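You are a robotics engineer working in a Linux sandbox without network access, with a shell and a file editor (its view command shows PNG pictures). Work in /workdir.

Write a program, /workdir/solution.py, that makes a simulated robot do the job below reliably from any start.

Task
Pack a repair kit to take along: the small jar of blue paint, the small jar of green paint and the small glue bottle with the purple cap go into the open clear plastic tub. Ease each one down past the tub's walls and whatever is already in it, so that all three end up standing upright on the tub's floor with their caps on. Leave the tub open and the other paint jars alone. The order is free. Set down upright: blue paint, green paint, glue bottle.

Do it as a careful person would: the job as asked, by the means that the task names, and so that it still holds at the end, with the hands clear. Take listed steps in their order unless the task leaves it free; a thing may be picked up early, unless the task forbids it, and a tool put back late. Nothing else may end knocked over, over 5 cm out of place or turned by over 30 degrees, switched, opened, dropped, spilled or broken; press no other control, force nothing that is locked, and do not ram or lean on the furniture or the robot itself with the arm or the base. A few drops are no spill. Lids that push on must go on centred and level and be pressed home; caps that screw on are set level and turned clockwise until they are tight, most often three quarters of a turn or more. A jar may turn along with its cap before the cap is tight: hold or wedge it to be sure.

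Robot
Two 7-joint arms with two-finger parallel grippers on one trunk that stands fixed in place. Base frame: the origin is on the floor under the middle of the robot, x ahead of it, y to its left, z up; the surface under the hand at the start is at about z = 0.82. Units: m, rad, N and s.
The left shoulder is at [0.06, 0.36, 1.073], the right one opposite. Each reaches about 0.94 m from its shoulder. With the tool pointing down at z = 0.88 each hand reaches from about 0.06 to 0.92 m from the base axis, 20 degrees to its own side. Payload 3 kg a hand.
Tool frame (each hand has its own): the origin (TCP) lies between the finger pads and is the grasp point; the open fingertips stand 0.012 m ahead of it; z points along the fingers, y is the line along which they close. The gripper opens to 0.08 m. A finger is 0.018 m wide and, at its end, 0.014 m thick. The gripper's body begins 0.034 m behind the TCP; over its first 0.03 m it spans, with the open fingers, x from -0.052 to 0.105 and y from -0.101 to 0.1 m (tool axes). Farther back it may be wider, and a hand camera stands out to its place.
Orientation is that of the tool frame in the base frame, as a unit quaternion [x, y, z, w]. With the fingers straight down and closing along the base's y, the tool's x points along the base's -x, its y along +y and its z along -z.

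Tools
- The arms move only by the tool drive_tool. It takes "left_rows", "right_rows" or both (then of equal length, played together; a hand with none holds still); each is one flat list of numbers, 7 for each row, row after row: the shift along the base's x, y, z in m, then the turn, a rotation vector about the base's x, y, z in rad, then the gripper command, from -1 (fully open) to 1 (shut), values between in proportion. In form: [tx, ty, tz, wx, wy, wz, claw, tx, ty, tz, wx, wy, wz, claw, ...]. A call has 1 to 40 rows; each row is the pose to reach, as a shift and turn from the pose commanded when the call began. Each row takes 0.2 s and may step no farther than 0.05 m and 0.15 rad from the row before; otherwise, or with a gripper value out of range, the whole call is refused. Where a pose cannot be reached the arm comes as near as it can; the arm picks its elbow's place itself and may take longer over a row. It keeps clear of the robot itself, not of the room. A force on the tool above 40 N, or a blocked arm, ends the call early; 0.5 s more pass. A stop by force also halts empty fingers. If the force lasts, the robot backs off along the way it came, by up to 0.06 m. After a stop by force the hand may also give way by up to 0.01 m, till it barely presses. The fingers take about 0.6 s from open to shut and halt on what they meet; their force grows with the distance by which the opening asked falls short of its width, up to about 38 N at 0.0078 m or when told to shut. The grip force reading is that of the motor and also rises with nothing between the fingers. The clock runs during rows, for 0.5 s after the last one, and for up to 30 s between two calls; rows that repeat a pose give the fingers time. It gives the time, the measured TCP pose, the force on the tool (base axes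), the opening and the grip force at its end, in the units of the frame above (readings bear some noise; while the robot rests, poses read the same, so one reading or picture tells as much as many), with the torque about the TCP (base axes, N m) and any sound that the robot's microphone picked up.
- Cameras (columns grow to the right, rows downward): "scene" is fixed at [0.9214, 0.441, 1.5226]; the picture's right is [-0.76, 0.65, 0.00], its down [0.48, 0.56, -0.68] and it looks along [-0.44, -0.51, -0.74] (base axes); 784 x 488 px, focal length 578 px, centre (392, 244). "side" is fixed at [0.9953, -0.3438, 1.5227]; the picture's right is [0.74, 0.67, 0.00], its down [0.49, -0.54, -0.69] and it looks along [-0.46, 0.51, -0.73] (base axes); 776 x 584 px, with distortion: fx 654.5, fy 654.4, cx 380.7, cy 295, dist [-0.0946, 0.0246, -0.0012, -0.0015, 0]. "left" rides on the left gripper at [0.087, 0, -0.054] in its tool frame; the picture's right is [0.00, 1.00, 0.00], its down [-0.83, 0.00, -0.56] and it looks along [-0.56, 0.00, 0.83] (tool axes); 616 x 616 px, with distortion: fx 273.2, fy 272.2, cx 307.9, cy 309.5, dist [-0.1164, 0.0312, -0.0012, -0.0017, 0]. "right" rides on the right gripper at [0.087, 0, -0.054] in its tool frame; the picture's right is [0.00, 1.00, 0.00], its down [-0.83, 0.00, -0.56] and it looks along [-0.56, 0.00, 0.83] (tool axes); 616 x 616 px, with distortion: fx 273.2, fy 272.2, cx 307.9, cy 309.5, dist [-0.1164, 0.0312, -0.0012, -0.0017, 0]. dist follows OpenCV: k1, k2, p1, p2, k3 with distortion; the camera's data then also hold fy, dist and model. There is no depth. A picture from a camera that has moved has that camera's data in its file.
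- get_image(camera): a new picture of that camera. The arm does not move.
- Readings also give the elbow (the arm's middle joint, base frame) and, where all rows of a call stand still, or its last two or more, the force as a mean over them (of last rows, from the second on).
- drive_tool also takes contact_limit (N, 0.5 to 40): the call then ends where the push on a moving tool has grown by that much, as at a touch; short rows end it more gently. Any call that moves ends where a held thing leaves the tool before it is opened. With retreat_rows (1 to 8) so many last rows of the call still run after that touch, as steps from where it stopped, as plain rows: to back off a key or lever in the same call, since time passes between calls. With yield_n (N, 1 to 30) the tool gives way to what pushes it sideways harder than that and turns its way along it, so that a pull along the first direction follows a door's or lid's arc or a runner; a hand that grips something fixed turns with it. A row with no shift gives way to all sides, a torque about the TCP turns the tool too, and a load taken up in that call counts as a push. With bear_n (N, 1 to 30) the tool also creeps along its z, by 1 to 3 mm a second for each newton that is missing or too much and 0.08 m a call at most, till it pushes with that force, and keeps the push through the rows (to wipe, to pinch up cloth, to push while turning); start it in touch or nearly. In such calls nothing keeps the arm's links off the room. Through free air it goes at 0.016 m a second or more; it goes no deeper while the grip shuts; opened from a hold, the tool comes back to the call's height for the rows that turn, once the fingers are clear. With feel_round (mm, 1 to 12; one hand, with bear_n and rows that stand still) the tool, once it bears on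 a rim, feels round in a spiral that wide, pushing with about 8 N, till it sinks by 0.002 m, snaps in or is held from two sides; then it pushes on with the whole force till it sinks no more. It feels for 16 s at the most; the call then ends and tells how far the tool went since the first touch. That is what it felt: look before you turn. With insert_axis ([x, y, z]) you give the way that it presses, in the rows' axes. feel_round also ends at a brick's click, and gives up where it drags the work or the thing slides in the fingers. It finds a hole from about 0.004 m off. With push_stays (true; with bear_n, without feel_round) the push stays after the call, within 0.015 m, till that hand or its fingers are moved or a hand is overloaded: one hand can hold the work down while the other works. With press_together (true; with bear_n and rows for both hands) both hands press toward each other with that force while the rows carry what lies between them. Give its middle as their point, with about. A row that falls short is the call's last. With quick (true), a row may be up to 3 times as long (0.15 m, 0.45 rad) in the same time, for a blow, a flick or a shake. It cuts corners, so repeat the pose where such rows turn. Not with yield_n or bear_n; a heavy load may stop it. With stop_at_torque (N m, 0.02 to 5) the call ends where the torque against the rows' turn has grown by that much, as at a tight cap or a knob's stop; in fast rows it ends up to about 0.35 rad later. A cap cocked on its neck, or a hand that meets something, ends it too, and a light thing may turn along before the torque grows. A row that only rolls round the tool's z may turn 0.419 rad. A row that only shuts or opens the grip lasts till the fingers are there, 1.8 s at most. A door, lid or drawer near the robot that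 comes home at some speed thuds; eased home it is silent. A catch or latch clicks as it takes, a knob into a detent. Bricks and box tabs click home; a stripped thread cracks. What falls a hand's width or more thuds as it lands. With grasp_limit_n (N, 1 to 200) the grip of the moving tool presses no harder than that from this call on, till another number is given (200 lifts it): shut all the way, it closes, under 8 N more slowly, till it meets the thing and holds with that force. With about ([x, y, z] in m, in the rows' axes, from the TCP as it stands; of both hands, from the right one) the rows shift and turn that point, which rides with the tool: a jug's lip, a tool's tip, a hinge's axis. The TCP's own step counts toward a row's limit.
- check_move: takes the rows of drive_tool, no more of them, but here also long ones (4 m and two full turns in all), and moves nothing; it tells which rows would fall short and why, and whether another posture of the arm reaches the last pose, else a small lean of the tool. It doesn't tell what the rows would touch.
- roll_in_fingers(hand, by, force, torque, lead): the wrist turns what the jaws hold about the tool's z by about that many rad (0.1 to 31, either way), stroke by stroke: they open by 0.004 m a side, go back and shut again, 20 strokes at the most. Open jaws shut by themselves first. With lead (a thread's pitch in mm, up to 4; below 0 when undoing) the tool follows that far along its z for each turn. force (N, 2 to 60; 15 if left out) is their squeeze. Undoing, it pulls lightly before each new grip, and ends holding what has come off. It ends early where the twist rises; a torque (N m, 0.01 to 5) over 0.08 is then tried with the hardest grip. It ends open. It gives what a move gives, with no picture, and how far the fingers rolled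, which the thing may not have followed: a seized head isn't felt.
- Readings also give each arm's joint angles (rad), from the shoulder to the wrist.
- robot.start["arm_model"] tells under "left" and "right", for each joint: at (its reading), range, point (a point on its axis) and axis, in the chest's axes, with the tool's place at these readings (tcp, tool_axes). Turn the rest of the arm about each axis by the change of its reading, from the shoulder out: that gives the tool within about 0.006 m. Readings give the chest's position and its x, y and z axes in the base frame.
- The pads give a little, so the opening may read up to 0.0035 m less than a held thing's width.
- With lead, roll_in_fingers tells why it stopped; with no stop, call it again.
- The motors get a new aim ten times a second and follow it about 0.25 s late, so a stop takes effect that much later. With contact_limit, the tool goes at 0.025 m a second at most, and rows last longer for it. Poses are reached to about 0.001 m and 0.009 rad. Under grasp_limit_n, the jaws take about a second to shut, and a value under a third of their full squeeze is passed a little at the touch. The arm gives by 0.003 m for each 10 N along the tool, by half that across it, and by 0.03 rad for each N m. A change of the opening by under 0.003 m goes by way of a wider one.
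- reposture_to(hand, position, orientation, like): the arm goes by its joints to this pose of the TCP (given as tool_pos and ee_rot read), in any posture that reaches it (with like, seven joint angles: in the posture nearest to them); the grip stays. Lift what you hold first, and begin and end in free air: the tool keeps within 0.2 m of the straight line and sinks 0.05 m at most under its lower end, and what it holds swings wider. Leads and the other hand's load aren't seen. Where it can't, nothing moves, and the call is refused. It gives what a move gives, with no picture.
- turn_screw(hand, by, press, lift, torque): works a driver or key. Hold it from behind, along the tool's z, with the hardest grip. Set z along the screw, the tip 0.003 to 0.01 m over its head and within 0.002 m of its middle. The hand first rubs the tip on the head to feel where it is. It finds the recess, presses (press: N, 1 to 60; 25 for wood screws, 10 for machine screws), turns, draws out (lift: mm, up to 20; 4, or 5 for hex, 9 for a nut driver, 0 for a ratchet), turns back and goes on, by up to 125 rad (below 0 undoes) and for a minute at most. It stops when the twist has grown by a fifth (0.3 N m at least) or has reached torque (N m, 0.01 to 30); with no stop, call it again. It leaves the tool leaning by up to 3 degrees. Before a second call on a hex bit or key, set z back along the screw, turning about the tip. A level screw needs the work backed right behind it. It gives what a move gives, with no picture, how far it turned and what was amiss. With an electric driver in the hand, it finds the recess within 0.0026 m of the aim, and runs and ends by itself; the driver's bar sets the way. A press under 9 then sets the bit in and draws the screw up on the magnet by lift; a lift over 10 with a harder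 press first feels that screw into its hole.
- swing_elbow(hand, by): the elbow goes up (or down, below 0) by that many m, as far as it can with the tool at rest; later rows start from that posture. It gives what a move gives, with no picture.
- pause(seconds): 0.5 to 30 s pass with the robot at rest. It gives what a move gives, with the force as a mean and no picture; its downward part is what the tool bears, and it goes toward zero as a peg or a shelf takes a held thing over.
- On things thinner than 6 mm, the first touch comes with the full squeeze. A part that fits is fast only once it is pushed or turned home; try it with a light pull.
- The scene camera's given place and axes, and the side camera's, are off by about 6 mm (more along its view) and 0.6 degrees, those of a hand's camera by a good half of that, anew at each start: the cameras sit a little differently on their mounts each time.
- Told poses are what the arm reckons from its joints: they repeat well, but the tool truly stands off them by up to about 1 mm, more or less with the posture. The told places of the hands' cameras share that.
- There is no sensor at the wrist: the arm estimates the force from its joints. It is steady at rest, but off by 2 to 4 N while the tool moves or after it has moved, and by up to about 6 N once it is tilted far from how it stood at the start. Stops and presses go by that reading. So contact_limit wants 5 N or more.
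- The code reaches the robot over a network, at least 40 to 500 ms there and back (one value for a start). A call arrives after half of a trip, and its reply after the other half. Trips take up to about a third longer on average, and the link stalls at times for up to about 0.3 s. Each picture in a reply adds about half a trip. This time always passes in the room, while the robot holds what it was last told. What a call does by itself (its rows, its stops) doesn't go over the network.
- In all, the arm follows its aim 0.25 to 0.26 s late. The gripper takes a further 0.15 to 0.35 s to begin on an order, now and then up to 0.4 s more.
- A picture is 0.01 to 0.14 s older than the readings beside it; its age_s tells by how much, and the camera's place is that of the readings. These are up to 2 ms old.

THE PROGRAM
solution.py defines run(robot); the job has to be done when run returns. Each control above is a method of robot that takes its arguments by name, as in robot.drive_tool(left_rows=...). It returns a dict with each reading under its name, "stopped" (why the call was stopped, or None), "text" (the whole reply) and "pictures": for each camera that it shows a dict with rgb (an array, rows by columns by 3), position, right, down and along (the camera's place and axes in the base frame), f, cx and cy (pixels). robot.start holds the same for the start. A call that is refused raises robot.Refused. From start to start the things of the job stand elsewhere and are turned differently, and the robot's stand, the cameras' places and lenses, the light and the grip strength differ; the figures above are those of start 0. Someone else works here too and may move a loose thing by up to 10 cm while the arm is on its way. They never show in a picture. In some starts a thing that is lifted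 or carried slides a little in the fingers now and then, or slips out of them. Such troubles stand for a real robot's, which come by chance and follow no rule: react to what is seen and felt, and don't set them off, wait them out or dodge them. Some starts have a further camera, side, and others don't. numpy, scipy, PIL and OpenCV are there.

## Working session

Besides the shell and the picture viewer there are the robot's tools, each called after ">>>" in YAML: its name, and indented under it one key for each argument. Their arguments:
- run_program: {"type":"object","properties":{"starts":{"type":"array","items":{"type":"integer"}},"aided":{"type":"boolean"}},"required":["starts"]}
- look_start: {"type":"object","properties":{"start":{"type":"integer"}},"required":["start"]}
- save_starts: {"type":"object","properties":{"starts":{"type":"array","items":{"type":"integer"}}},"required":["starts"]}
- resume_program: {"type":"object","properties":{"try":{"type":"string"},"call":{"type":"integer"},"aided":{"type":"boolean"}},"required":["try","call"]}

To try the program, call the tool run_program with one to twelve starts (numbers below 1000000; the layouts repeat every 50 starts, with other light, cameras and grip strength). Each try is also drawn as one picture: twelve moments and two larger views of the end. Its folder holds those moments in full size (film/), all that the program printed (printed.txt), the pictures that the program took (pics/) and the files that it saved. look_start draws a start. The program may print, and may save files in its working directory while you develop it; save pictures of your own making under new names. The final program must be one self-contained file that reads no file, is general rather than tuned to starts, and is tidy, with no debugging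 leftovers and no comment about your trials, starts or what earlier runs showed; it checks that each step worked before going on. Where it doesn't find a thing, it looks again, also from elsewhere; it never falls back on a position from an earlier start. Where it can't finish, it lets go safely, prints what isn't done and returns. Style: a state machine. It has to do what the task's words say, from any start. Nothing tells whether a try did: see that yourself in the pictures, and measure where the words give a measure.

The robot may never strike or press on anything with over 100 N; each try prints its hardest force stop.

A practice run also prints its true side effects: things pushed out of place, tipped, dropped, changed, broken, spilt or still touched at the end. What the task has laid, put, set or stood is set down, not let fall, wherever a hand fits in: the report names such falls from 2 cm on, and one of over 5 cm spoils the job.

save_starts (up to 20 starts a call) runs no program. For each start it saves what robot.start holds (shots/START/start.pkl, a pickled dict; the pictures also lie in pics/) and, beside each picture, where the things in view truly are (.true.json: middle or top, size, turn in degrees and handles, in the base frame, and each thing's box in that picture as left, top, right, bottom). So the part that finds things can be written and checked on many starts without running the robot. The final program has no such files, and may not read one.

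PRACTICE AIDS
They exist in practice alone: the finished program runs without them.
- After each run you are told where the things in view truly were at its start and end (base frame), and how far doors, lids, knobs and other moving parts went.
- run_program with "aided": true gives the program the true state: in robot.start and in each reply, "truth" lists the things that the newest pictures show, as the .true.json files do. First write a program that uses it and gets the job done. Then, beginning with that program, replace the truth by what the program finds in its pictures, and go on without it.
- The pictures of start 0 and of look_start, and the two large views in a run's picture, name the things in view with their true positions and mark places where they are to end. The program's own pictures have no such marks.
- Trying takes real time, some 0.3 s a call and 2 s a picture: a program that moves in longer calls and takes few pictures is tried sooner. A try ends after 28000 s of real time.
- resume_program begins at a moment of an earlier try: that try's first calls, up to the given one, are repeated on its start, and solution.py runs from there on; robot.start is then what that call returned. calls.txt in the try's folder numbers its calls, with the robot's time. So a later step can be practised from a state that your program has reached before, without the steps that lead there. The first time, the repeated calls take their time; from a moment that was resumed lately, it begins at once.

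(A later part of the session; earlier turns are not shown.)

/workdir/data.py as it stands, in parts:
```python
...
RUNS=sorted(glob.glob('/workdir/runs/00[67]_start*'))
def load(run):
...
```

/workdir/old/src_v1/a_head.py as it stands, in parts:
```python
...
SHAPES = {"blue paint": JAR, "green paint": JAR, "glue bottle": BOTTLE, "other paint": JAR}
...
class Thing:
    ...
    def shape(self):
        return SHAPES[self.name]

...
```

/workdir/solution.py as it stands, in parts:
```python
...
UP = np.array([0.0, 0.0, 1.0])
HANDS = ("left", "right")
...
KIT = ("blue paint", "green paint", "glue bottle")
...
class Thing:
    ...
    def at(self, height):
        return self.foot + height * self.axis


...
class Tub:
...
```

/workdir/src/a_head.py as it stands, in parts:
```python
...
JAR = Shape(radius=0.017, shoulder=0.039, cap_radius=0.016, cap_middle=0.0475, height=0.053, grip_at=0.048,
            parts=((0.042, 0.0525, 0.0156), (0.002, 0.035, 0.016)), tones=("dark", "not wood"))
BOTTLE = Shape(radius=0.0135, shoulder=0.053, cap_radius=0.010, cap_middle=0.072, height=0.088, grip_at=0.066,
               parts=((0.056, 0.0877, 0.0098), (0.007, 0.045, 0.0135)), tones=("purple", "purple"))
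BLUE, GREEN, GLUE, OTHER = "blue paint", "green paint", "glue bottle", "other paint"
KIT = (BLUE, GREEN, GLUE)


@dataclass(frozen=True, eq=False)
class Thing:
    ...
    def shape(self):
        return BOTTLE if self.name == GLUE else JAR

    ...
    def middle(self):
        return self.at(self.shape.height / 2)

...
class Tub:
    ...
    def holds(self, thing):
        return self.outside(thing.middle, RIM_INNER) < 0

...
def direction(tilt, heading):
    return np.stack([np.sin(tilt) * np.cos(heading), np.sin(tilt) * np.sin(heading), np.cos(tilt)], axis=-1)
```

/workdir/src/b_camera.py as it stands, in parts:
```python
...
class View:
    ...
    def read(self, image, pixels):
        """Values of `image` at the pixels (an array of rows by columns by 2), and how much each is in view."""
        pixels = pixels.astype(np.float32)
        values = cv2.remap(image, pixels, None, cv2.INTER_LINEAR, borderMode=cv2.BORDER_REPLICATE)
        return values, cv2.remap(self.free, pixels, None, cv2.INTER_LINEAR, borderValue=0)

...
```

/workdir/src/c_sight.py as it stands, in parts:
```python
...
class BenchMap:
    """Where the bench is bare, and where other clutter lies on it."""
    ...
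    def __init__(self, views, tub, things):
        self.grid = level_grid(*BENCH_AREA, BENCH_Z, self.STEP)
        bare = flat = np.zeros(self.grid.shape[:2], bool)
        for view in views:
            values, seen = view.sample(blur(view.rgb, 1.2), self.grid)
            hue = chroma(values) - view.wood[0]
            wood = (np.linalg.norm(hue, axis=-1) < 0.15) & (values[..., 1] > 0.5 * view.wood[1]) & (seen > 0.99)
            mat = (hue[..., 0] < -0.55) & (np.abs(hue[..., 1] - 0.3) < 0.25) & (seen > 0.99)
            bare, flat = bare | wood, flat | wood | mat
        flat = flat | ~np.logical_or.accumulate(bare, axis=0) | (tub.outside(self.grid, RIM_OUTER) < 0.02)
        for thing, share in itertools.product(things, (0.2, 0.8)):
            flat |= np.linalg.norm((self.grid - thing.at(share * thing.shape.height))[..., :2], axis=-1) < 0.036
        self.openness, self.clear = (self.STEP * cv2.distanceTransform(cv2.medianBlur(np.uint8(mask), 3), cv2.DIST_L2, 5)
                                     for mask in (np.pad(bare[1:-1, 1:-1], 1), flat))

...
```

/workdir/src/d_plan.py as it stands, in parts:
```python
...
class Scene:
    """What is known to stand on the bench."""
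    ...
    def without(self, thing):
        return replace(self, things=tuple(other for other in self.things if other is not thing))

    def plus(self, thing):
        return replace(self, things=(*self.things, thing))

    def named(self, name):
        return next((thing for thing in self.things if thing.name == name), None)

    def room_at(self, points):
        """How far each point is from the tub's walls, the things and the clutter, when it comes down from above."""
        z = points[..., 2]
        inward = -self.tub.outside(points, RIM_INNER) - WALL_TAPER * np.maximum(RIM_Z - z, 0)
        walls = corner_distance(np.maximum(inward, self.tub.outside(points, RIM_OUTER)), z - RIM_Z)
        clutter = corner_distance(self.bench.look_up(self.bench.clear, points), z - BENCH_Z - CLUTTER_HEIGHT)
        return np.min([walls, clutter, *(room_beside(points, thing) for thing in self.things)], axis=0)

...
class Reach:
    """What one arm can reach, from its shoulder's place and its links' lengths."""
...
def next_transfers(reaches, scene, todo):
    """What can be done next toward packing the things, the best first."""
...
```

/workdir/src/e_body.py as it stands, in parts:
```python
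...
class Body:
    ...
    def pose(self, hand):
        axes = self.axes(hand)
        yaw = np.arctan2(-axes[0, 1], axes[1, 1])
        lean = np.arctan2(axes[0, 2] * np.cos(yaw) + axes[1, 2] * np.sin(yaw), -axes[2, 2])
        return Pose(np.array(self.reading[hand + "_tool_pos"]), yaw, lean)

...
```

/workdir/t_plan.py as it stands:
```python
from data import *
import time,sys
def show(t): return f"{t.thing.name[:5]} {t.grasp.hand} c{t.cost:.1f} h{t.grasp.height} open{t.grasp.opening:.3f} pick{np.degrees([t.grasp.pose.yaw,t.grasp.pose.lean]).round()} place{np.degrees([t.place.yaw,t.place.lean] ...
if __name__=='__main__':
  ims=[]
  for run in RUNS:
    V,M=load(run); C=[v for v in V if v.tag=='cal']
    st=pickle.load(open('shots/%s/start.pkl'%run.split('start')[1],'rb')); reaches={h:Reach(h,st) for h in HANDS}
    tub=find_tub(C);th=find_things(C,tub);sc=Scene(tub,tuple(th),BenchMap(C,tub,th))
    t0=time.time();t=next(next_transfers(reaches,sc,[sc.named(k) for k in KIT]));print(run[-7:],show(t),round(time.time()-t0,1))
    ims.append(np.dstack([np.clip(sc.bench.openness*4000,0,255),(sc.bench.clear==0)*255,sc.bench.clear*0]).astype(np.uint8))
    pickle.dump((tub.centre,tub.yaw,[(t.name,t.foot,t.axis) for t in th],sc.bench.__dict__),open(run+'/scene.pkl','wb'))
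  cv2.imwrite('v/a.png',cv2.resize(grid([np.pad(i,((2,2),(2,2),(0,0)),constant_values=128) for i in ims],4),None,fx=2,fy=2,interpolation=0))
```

View /workdir/v/a.png

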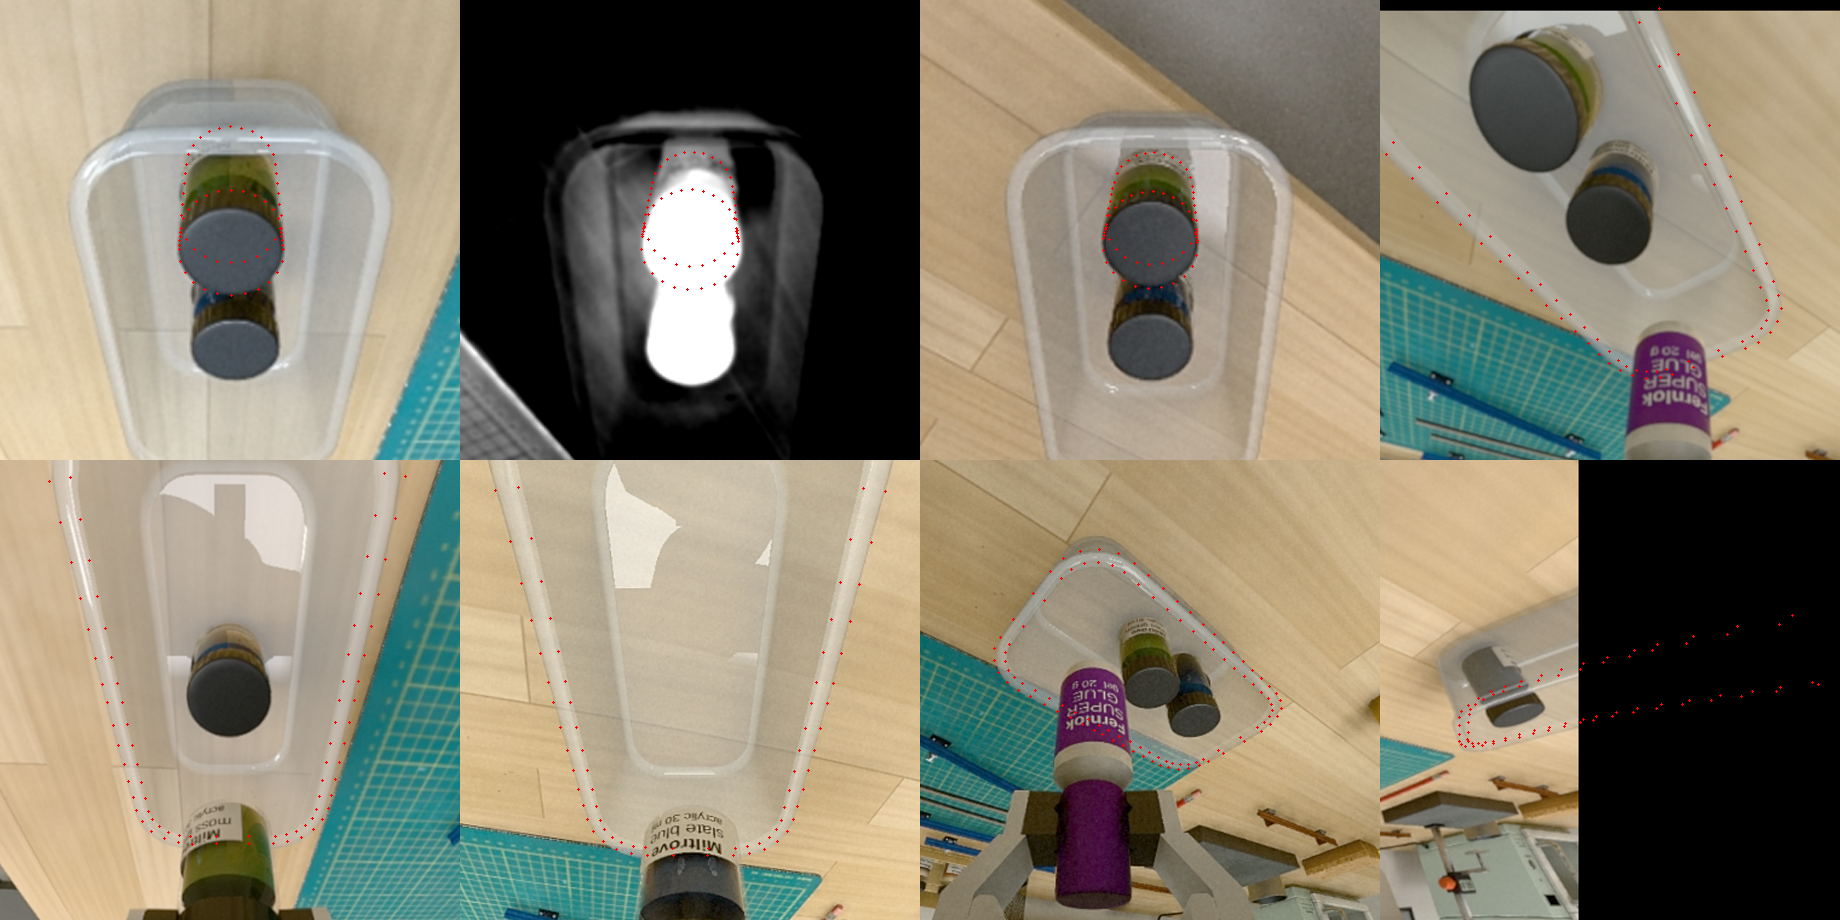

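```bash
cd /workdir && python3 - <<'EOF'
s=open('src/a_head.py').read()
s=s.replace('KIT = (BLUE, GREEN, GLUE)\n','KIT = (BLUE, GREEN, GLUE)\nSHAPES = {BLUE: JAR, GREEN: JAR, GLUE: BOTTLE, OTHER: JAR}\n').replace('return BOTTLE if self.name == GLUE else JAR','return SHAPES[self.name]')
open('src/a_head.py','w').write(s)
EOF
python3 t_plan.py && echo ok
```

```text
_start0 blue  left c1.1 h0.048 open0.052 pick[351.   0.] place[311.   0.] goal[0.66  0.142 0.824] tilt0 1.3
_start6 blue  left c5.2 h0.048 open0.052 pick[324.   0.] place[344.   0.] goal[0.787 0.173 0.824] tilt0 0.8
_start1 blue  left c1.8 h0.048 open0.052 pick[355.   0.] place[355.   0.] goal[0.742 0.099 0.824] tilt0 1.0
start10 blue  left c6.0 h0.048 open0.052 pick[349.   0.] place[319.   0.] goal[0.779 0.106 0.824] tilt0 0.8
start11 blue  left c7.2 h0.048 open0.052 pick[352.  10.] place[12. 10.] goal[0.808 0.137 0.824] tilt0 0.8
start12 blue  left c2.4 h0.048 open0.052 pick[325.   0.] place[335.   0.] goal[0.731 0.072 0.824] tilt0 1.1
start13 blue  left c6.1 h0.048 open0.052 pick[353.   0.] place[343.   0.] goal[0.767 0.096 0.824] tilt0 1.0
_start2 blue  left c1.9 h0.048 open0.052 pick[333.   0.] place[343.   0.] goal[0.698 0.11  0.824] tilt0 1.3
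_start3 blue  left c1.1 h0.048 open0.052 pick[359.   0.] place[309.   0.] goal[0.644 0.142 0.824] tilt0 1.4
_start4 blue  left c0.9 h0.048 open0.052 pick[354.   0.] place[324.   0.] goal[ 0.629 -0.012  0.824] tilt0 1.4
_start5 blue  left c1.0 h0.048 open0.052 pick[351.   0.] place[331.   0.] goal[0.701 0.019 0.824] tilt0 1.3
_start7 blue  left c1.5 h0.048 open0.052 pick[347.   0.] place[27.  0.] goal[0.749 0.047 0.824] tilt0 1.2
_start8 blue  left c1.0 h0.048 open0.052 pick[346.   0.] place[336.   0.] goal[0.653 0.091 0.824] tilt0 1.3
_start9 blue  left c6.2 h0.048 open0.052 pick[353.   0.] place[333.   0.] goal[0.783 0.096 0.824] tilt0 0.9
ok
```

View /workdir/v/a.png

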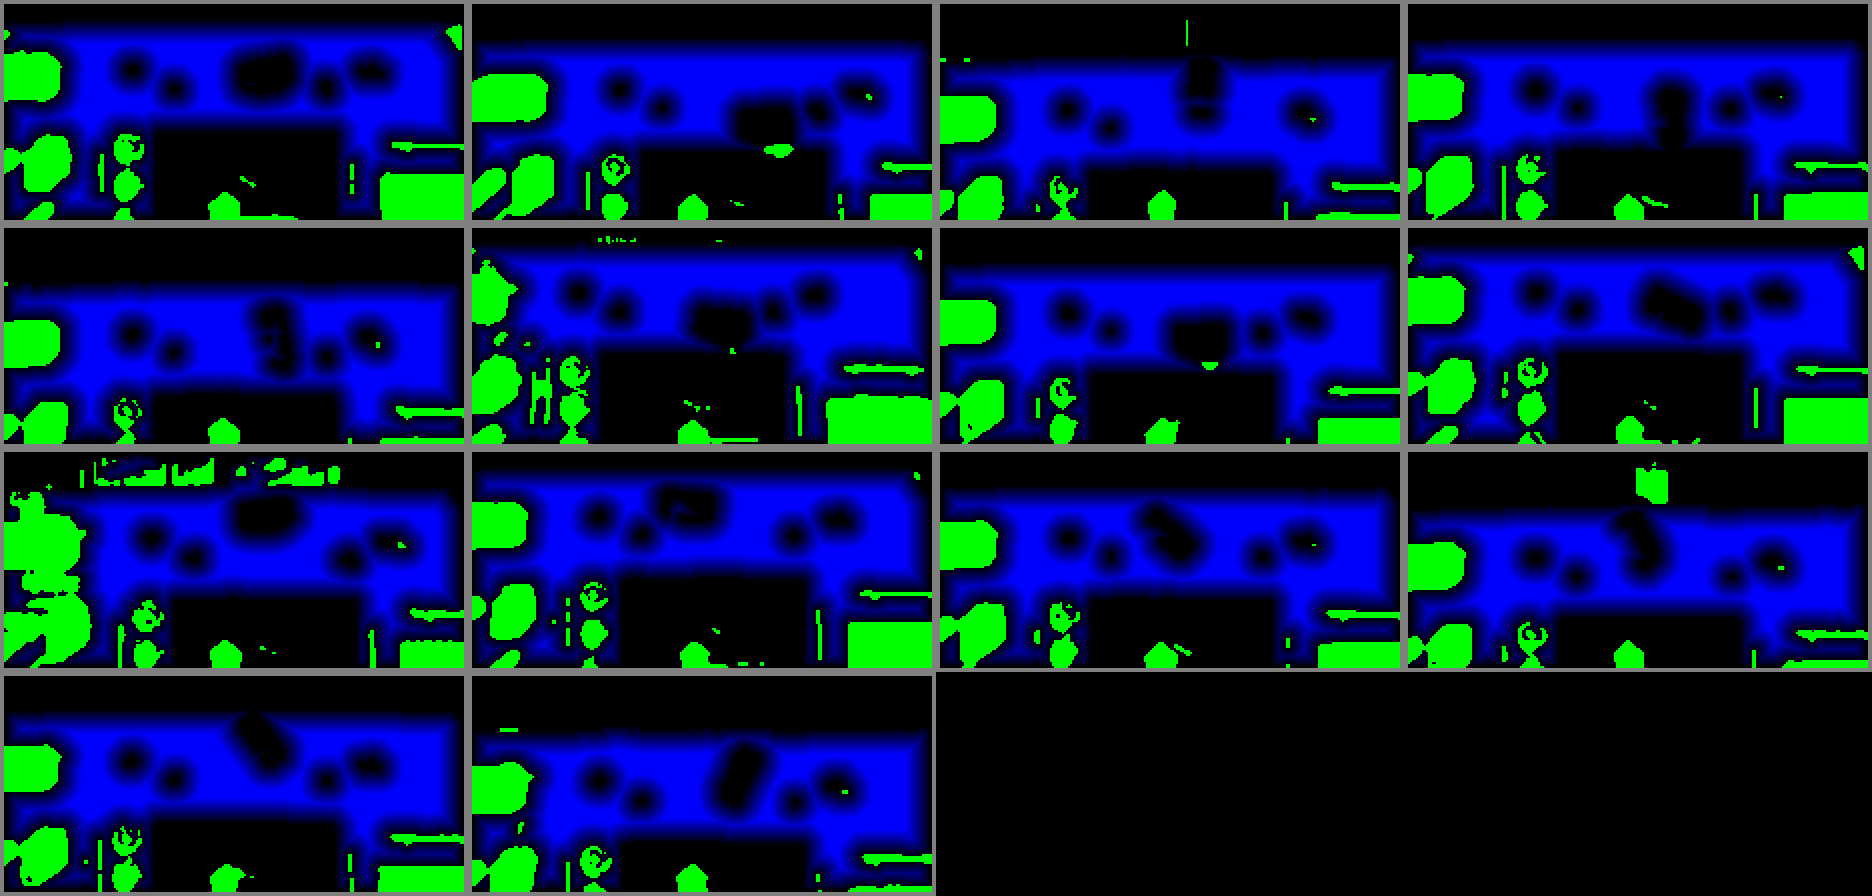

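```bash
cd /workdir && sed -i 's/tub.outside(self.grid, RIM_OUTER) < 0.02)/tub.outside(self.grid, RIM_OUTER) < 0.03)/; s/axis=-1) < 0.036/axis=-1) < 0.044/' src/c_sight.py && cat > t_plan2.py <<'EOF'
from t_plan import *
def get_scene(run):
    c,y,th,b=pickle.load(open(run+'/scene.pkl','rb'));B=BenchMap.__new__(BenchMap);B.__dict__=b
    st=pickle.load(open('shots/%s/start.pkl'%run.split('start')[1],'rb'))
    return Scene(Tub(c,y),tuple(Thing(*t) for t in th),B),{h:Reach(h,st) for h in HANDS}
if __name__=='__main__':
  rng=np.random.default_rng(int(sys.argv[1])); mode=sys.argv[2]
  for trial in range(int(sys.argv[3])):
    run=RUNS[trial%len(RUNS)]; sc,reaches=get_scene(run)
    k=KIT[rng.integers(3)]; old=sc.named(k); rest=sc.without(old)
    while True:
        p=old.foot+np.r_[rng.uniform(-.1,.1,2),0]
        if np.linalg.norm(p-old.foot)>.1: continue
        if mode=='lying':
            ax=direction(np.pi/2,rng.uniform(0,2*np.pi)); th=Thing(k,p+old.shape.radius*UP-old.shape.height/2*ax,ax)
        else: th=Thing(k,p,UP)
        pts=np.array([th.at(h) for h in np.linspace(0.005,th.shape.height-.005,4)]);pts[:,2]=.83
        if rest.room_at(pts).min()>th.shape.radius+.002 and not sc.tub.holds(th) and p[0]>old.foot[0]-.085: break
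    sc=rest.plus(th); s=f'{run[-7:]} {k[:5]} {th.middle.round(2)} {np.degrees(th.heading):.0f}: '; t0=time.time()
    for step in range(4):
        t=next(next_transfers(reaches,sc,[sc.named(k)]),None)
        if t is None: s+='NONE';break
        s+=f"[{t.grasp.hand[0]} c{t.cost:.0f} h{t.grasp.height} {np.degrees(t.grasp.pose.lean):.0f}>{np.degrees(t.place.lean):.0f} t{np.degrees(t.goal.tilt):.0f} d{np.linalg.norm(t.goal.middle-t.thing.middle):.2f}]"
        sc=sc.without(t.thing).plus(t.goal)
        if sc.tub.holds(t.goal): break
    print(s,round(time.time()-t0,1))
EOF
python3 t_plan2.py 0 lying 42
```

```text
_start0 glue  [ 0.74 -0.21  0.83] -97: [r c7 h0.066 -45>45 t0 d0.05][r c0 h0.066 0>0 t0 d0.24] 2.0
_start6 green [0.76 0.01 0.84] -66: [r c10 h0.048 33>-57 t0 d0.06][l c0 h0.048 0>0 t0 d0.15] 1.8
_start1 glue  [ 0.81 -0.29  0.83] -49: [r c8 h0.066 0>0 t90 d0.07][r c7 h0.066 -45>45 t0 d0.05][r c0 h0.066 0>0 t0 d0.46] 3.6
start10 blue  [0.76 0.21 0.84] 152: [l c8 h0.048 33>-57 t0 d0.02][l c0 h0.048 0>0 t0 d0.10] 1.9
start11 green [ 0.72 -0.1   0.84] -127: [r c10 h0.048 33>-57 t0 d0.05][l c0 h0.048 0>0 t0 d0.22] 2.1
start12 blue  [0.72 0.18 0.84] -1: NONE 0.0
start13 glue  [ 0.75 -0.2   0.83] -112: [r c8 h0.066 33>-57 t0 d0.14][l c0 h0.066 0>0 t0 d0.21] 2.3
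_start2 glue  [ 0.64 -0.3   0.83] -100: [r c7 h0.066 -45>45 t0 d0.05][r c0 h0.066 0>0 t0 d0.36] 2.0
_start3 glue  [ 0.67 -0.18  0.83] -40: [r c7 h0.066 -45>45 t0 d0.05][r c0 h0.066 0>0 t0 d0.27] 2.4
_start4 green [ 0.79 -0.16  0.84] -154: [r c11 h0.048 0>0 t90 d0.03][r c9 h0.048 27>-63 t0 d0.01][r c0 h0.048 0>0 t0 d0.20] 2.4
_start5 blue  [0.77 0.22 0.84] 141: [l c8 h0.048 33>-57 t0 d0.04][l c0 h0.048 0>0 t0 d0.18] 1.9
_start7 blue  [0.88 0.19 0.84] -136: [l c8 h0.048 -45>45 t0 d0.10][l c0 h0.048 0>0 t0 d0.16] 2.1
_start8 blue  [0.82 0.31 0.84] 86: [l c10 h0.048 -40>50 t0 d0.03][l c0 h0.048 0>0 t0 d0.27] 1.9
_start9 blue  [0.77 0.18 0.84] 162: NONE 0.0
_start0 glue  [ 0.64 -0.29  0.83] 33: [r c7 h0.066 -40>50 t0 d0.04][r c0 h0.066 0>0 t0 d0.36] 1.9
_start6 glue  [ 0.73 -0.22  0.83] -118: [r c9 h0.066 33>-57 t0 d0.13][l c0 h0.066 10>10 t0 d0.32] 1.4
_start1 glue  [ 0.85 -0.26  0.83] 38: [r c9 h0.066 10>10 t90 d0.12][r c7 h0.066 -45>45 t0 d0.05][r c0 h0.066 0>0 t0 d0.46] 2.7
start10 blue  [0.78 0.34 0.84] 159: [l c9 h0.048 0>0 t90 d0.05][l c8 h0.048 33>-57 t0 d0.01][l c0 h0.048 0>0 t0 d0.20] 3.1
start11 green [ 0.8  -0.14  0.84] -137: [r c11 h0.048 33>-57 t0 d0.10][l c0 h0.048 10>10 t0 d0.19] 1.8
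start12 glue  [ 0.65 -0.23  0.83] 179: [l c8 h0.066 -45>45 t0 d0.08][l c0 h0.066 0>0 t0 d0.27] 2.7
start13 green [ 0.81 -0.15  0.84] -96: [r c11 h0.048 -45>45 t0 d0.12][l c0 h0.048 10>10 t0 d0.16] 2.2
_start2 green [ 0.74 -0.04  0.84] 41: [r c16 h0.022 33>33 t90 d0.11][r c8 h0.048 -40>50 t0 d0.04][l c0 h0.048 0>0 t0 d0.23] 3.8
_start3 blue  [0.75 0.25 0.84] -71: [l c12 h0.022 0>0 t90 d0.07][l c8 h0.048 -40>50 t0 d0.04][l c0 h0.048 0>0 t0 d0.21] 2.8
_start4 glue  [ 0.74 -0.28  0.83] -166: [r c7 h0.066 33>-57 t0 d0.03][r c0 h0.066 0>0 t0 d0.28] 1.9
_start5 green [ 0.8  -0.11  0.84] 10: [r c10 h0.048 10>10 t90 d0.16][r c8 h0.048 -40>50 t0 d0.04][r c0 h0.048 0>0 t0 d0.24] 3.4
_start7 green [ 0.85 -0.13  0.84] -26: [r c11 h0.048 20>20 t90 d0.15][r c7 h0.048 -40>50 t0 d0.04][r c0 h0.048 0>0 t0 d0.23] 3.4
_start8 blue  [0.72 0.24 0.84] -12: [l c16 h0.048 -15>-15 t90 d0.08][l c8 h0.048 -40>50 t0 d0.04][l c0 h0.048 0>0 t0 d0.22] 2.9
_start9 blue  [0.81 0.2  0.84] 87: [l c8 h0.048 -45>45 t0 d0.04][l c0 h0.048 0>0 t0 d0.10] 2.2
_start0 blue  [0.72 0.26 0.84] -69: [l c9 h0.048 10>10 t90 d0.06][l c7 h0.048 -50>40 t0 d0.01][l c0 h0.048 0>0 t0 d0.23] 3.4
_start6 glue  [ 0.72 -0.22  0.83] 149: [r c9 h0.066 -50>40 t0 d0.12][l c0 h0.066 10>10 t0 d0.32] 1.8
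_start1 green [ 0.82 -0.04  0.84] 133: [r c11 h0.048 -40>50 t0 d0.05][r c0 h0.048 10>10 t0 d0.18] 2.5
start10 glue  [ 0.72 -0.21  0.83] -55: [r c7 h0.066 -45>45 t0 d0.08][l c0 h0.066 10>10 t0 d0.29] 2.2
start11 glue  [ 0.83 -0.25  0.83] -61: [r c9 h0.066 10>10 t90 d0.16][r c8 h0.066 -45>45 t0 d0.05][l c0 h0.066 10>10 t0 d0.23] 4.0
start12 blue  [0.62 0.23 0.84] 99: [l c9 h0.048 -15>-15 t90 d0.05][l c7 h0.048 -40>50 t0 d0.04][l c0 h0.048 0>0 t0 d0.13] 4.8
start13 glue  [ 0.69 -0.24  0.83] 176: [r c8 h0.066 33>-57 t0 d0.08][l c0 h0.066 10>10 t0 d0.30] 2.5
_start2 glue  [ 0.62 -0.28  0.83] -49: [r c7 h0.066 -45>45 t0 d0.04][r c0 h0.066 0>0 t0 d0.34] 2.4
_start3 green [ 0.75 -0.11  0.84] -2: [r c9 h0.048 0>0 t90 d0.02][r c8 h0.048 -45>45 t0 d0.01][r c0 h0.048 0>0 t0 d0.25] 4.2
_start4 glue  [ 0.62 -0.3   0.83] -43: [r c6 h0.066 -45>45 t0 d0.05][r c0 h0.066 0>0 t0 d0.25] 2.3
_start5 blue  [0.78 0.34 0.84] -27: [l c8 h0.048 0>0 t90 d0.13][l c7 h0.048 -45>45 t0 d0.01][l c0 h0.048 0>0 t0 d0.24] 3.1
_start7 glue  [ 0.69 -0.2   0.83] -103: [r c7 h0.066 -45>45 t0 d0.07][r c0 h0.066 0>0 t0 d0.15] 2.4
_start8 glue  [ 0.73 -0.29  0.83] -171: [r c7 h0.066 33>-57 t0 d0.04][r c0 h0.066 0>0 t0 d0.41] 2.2
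_start9 blue  [0.8  0.17 0.84] -7: NONE 0.1
```

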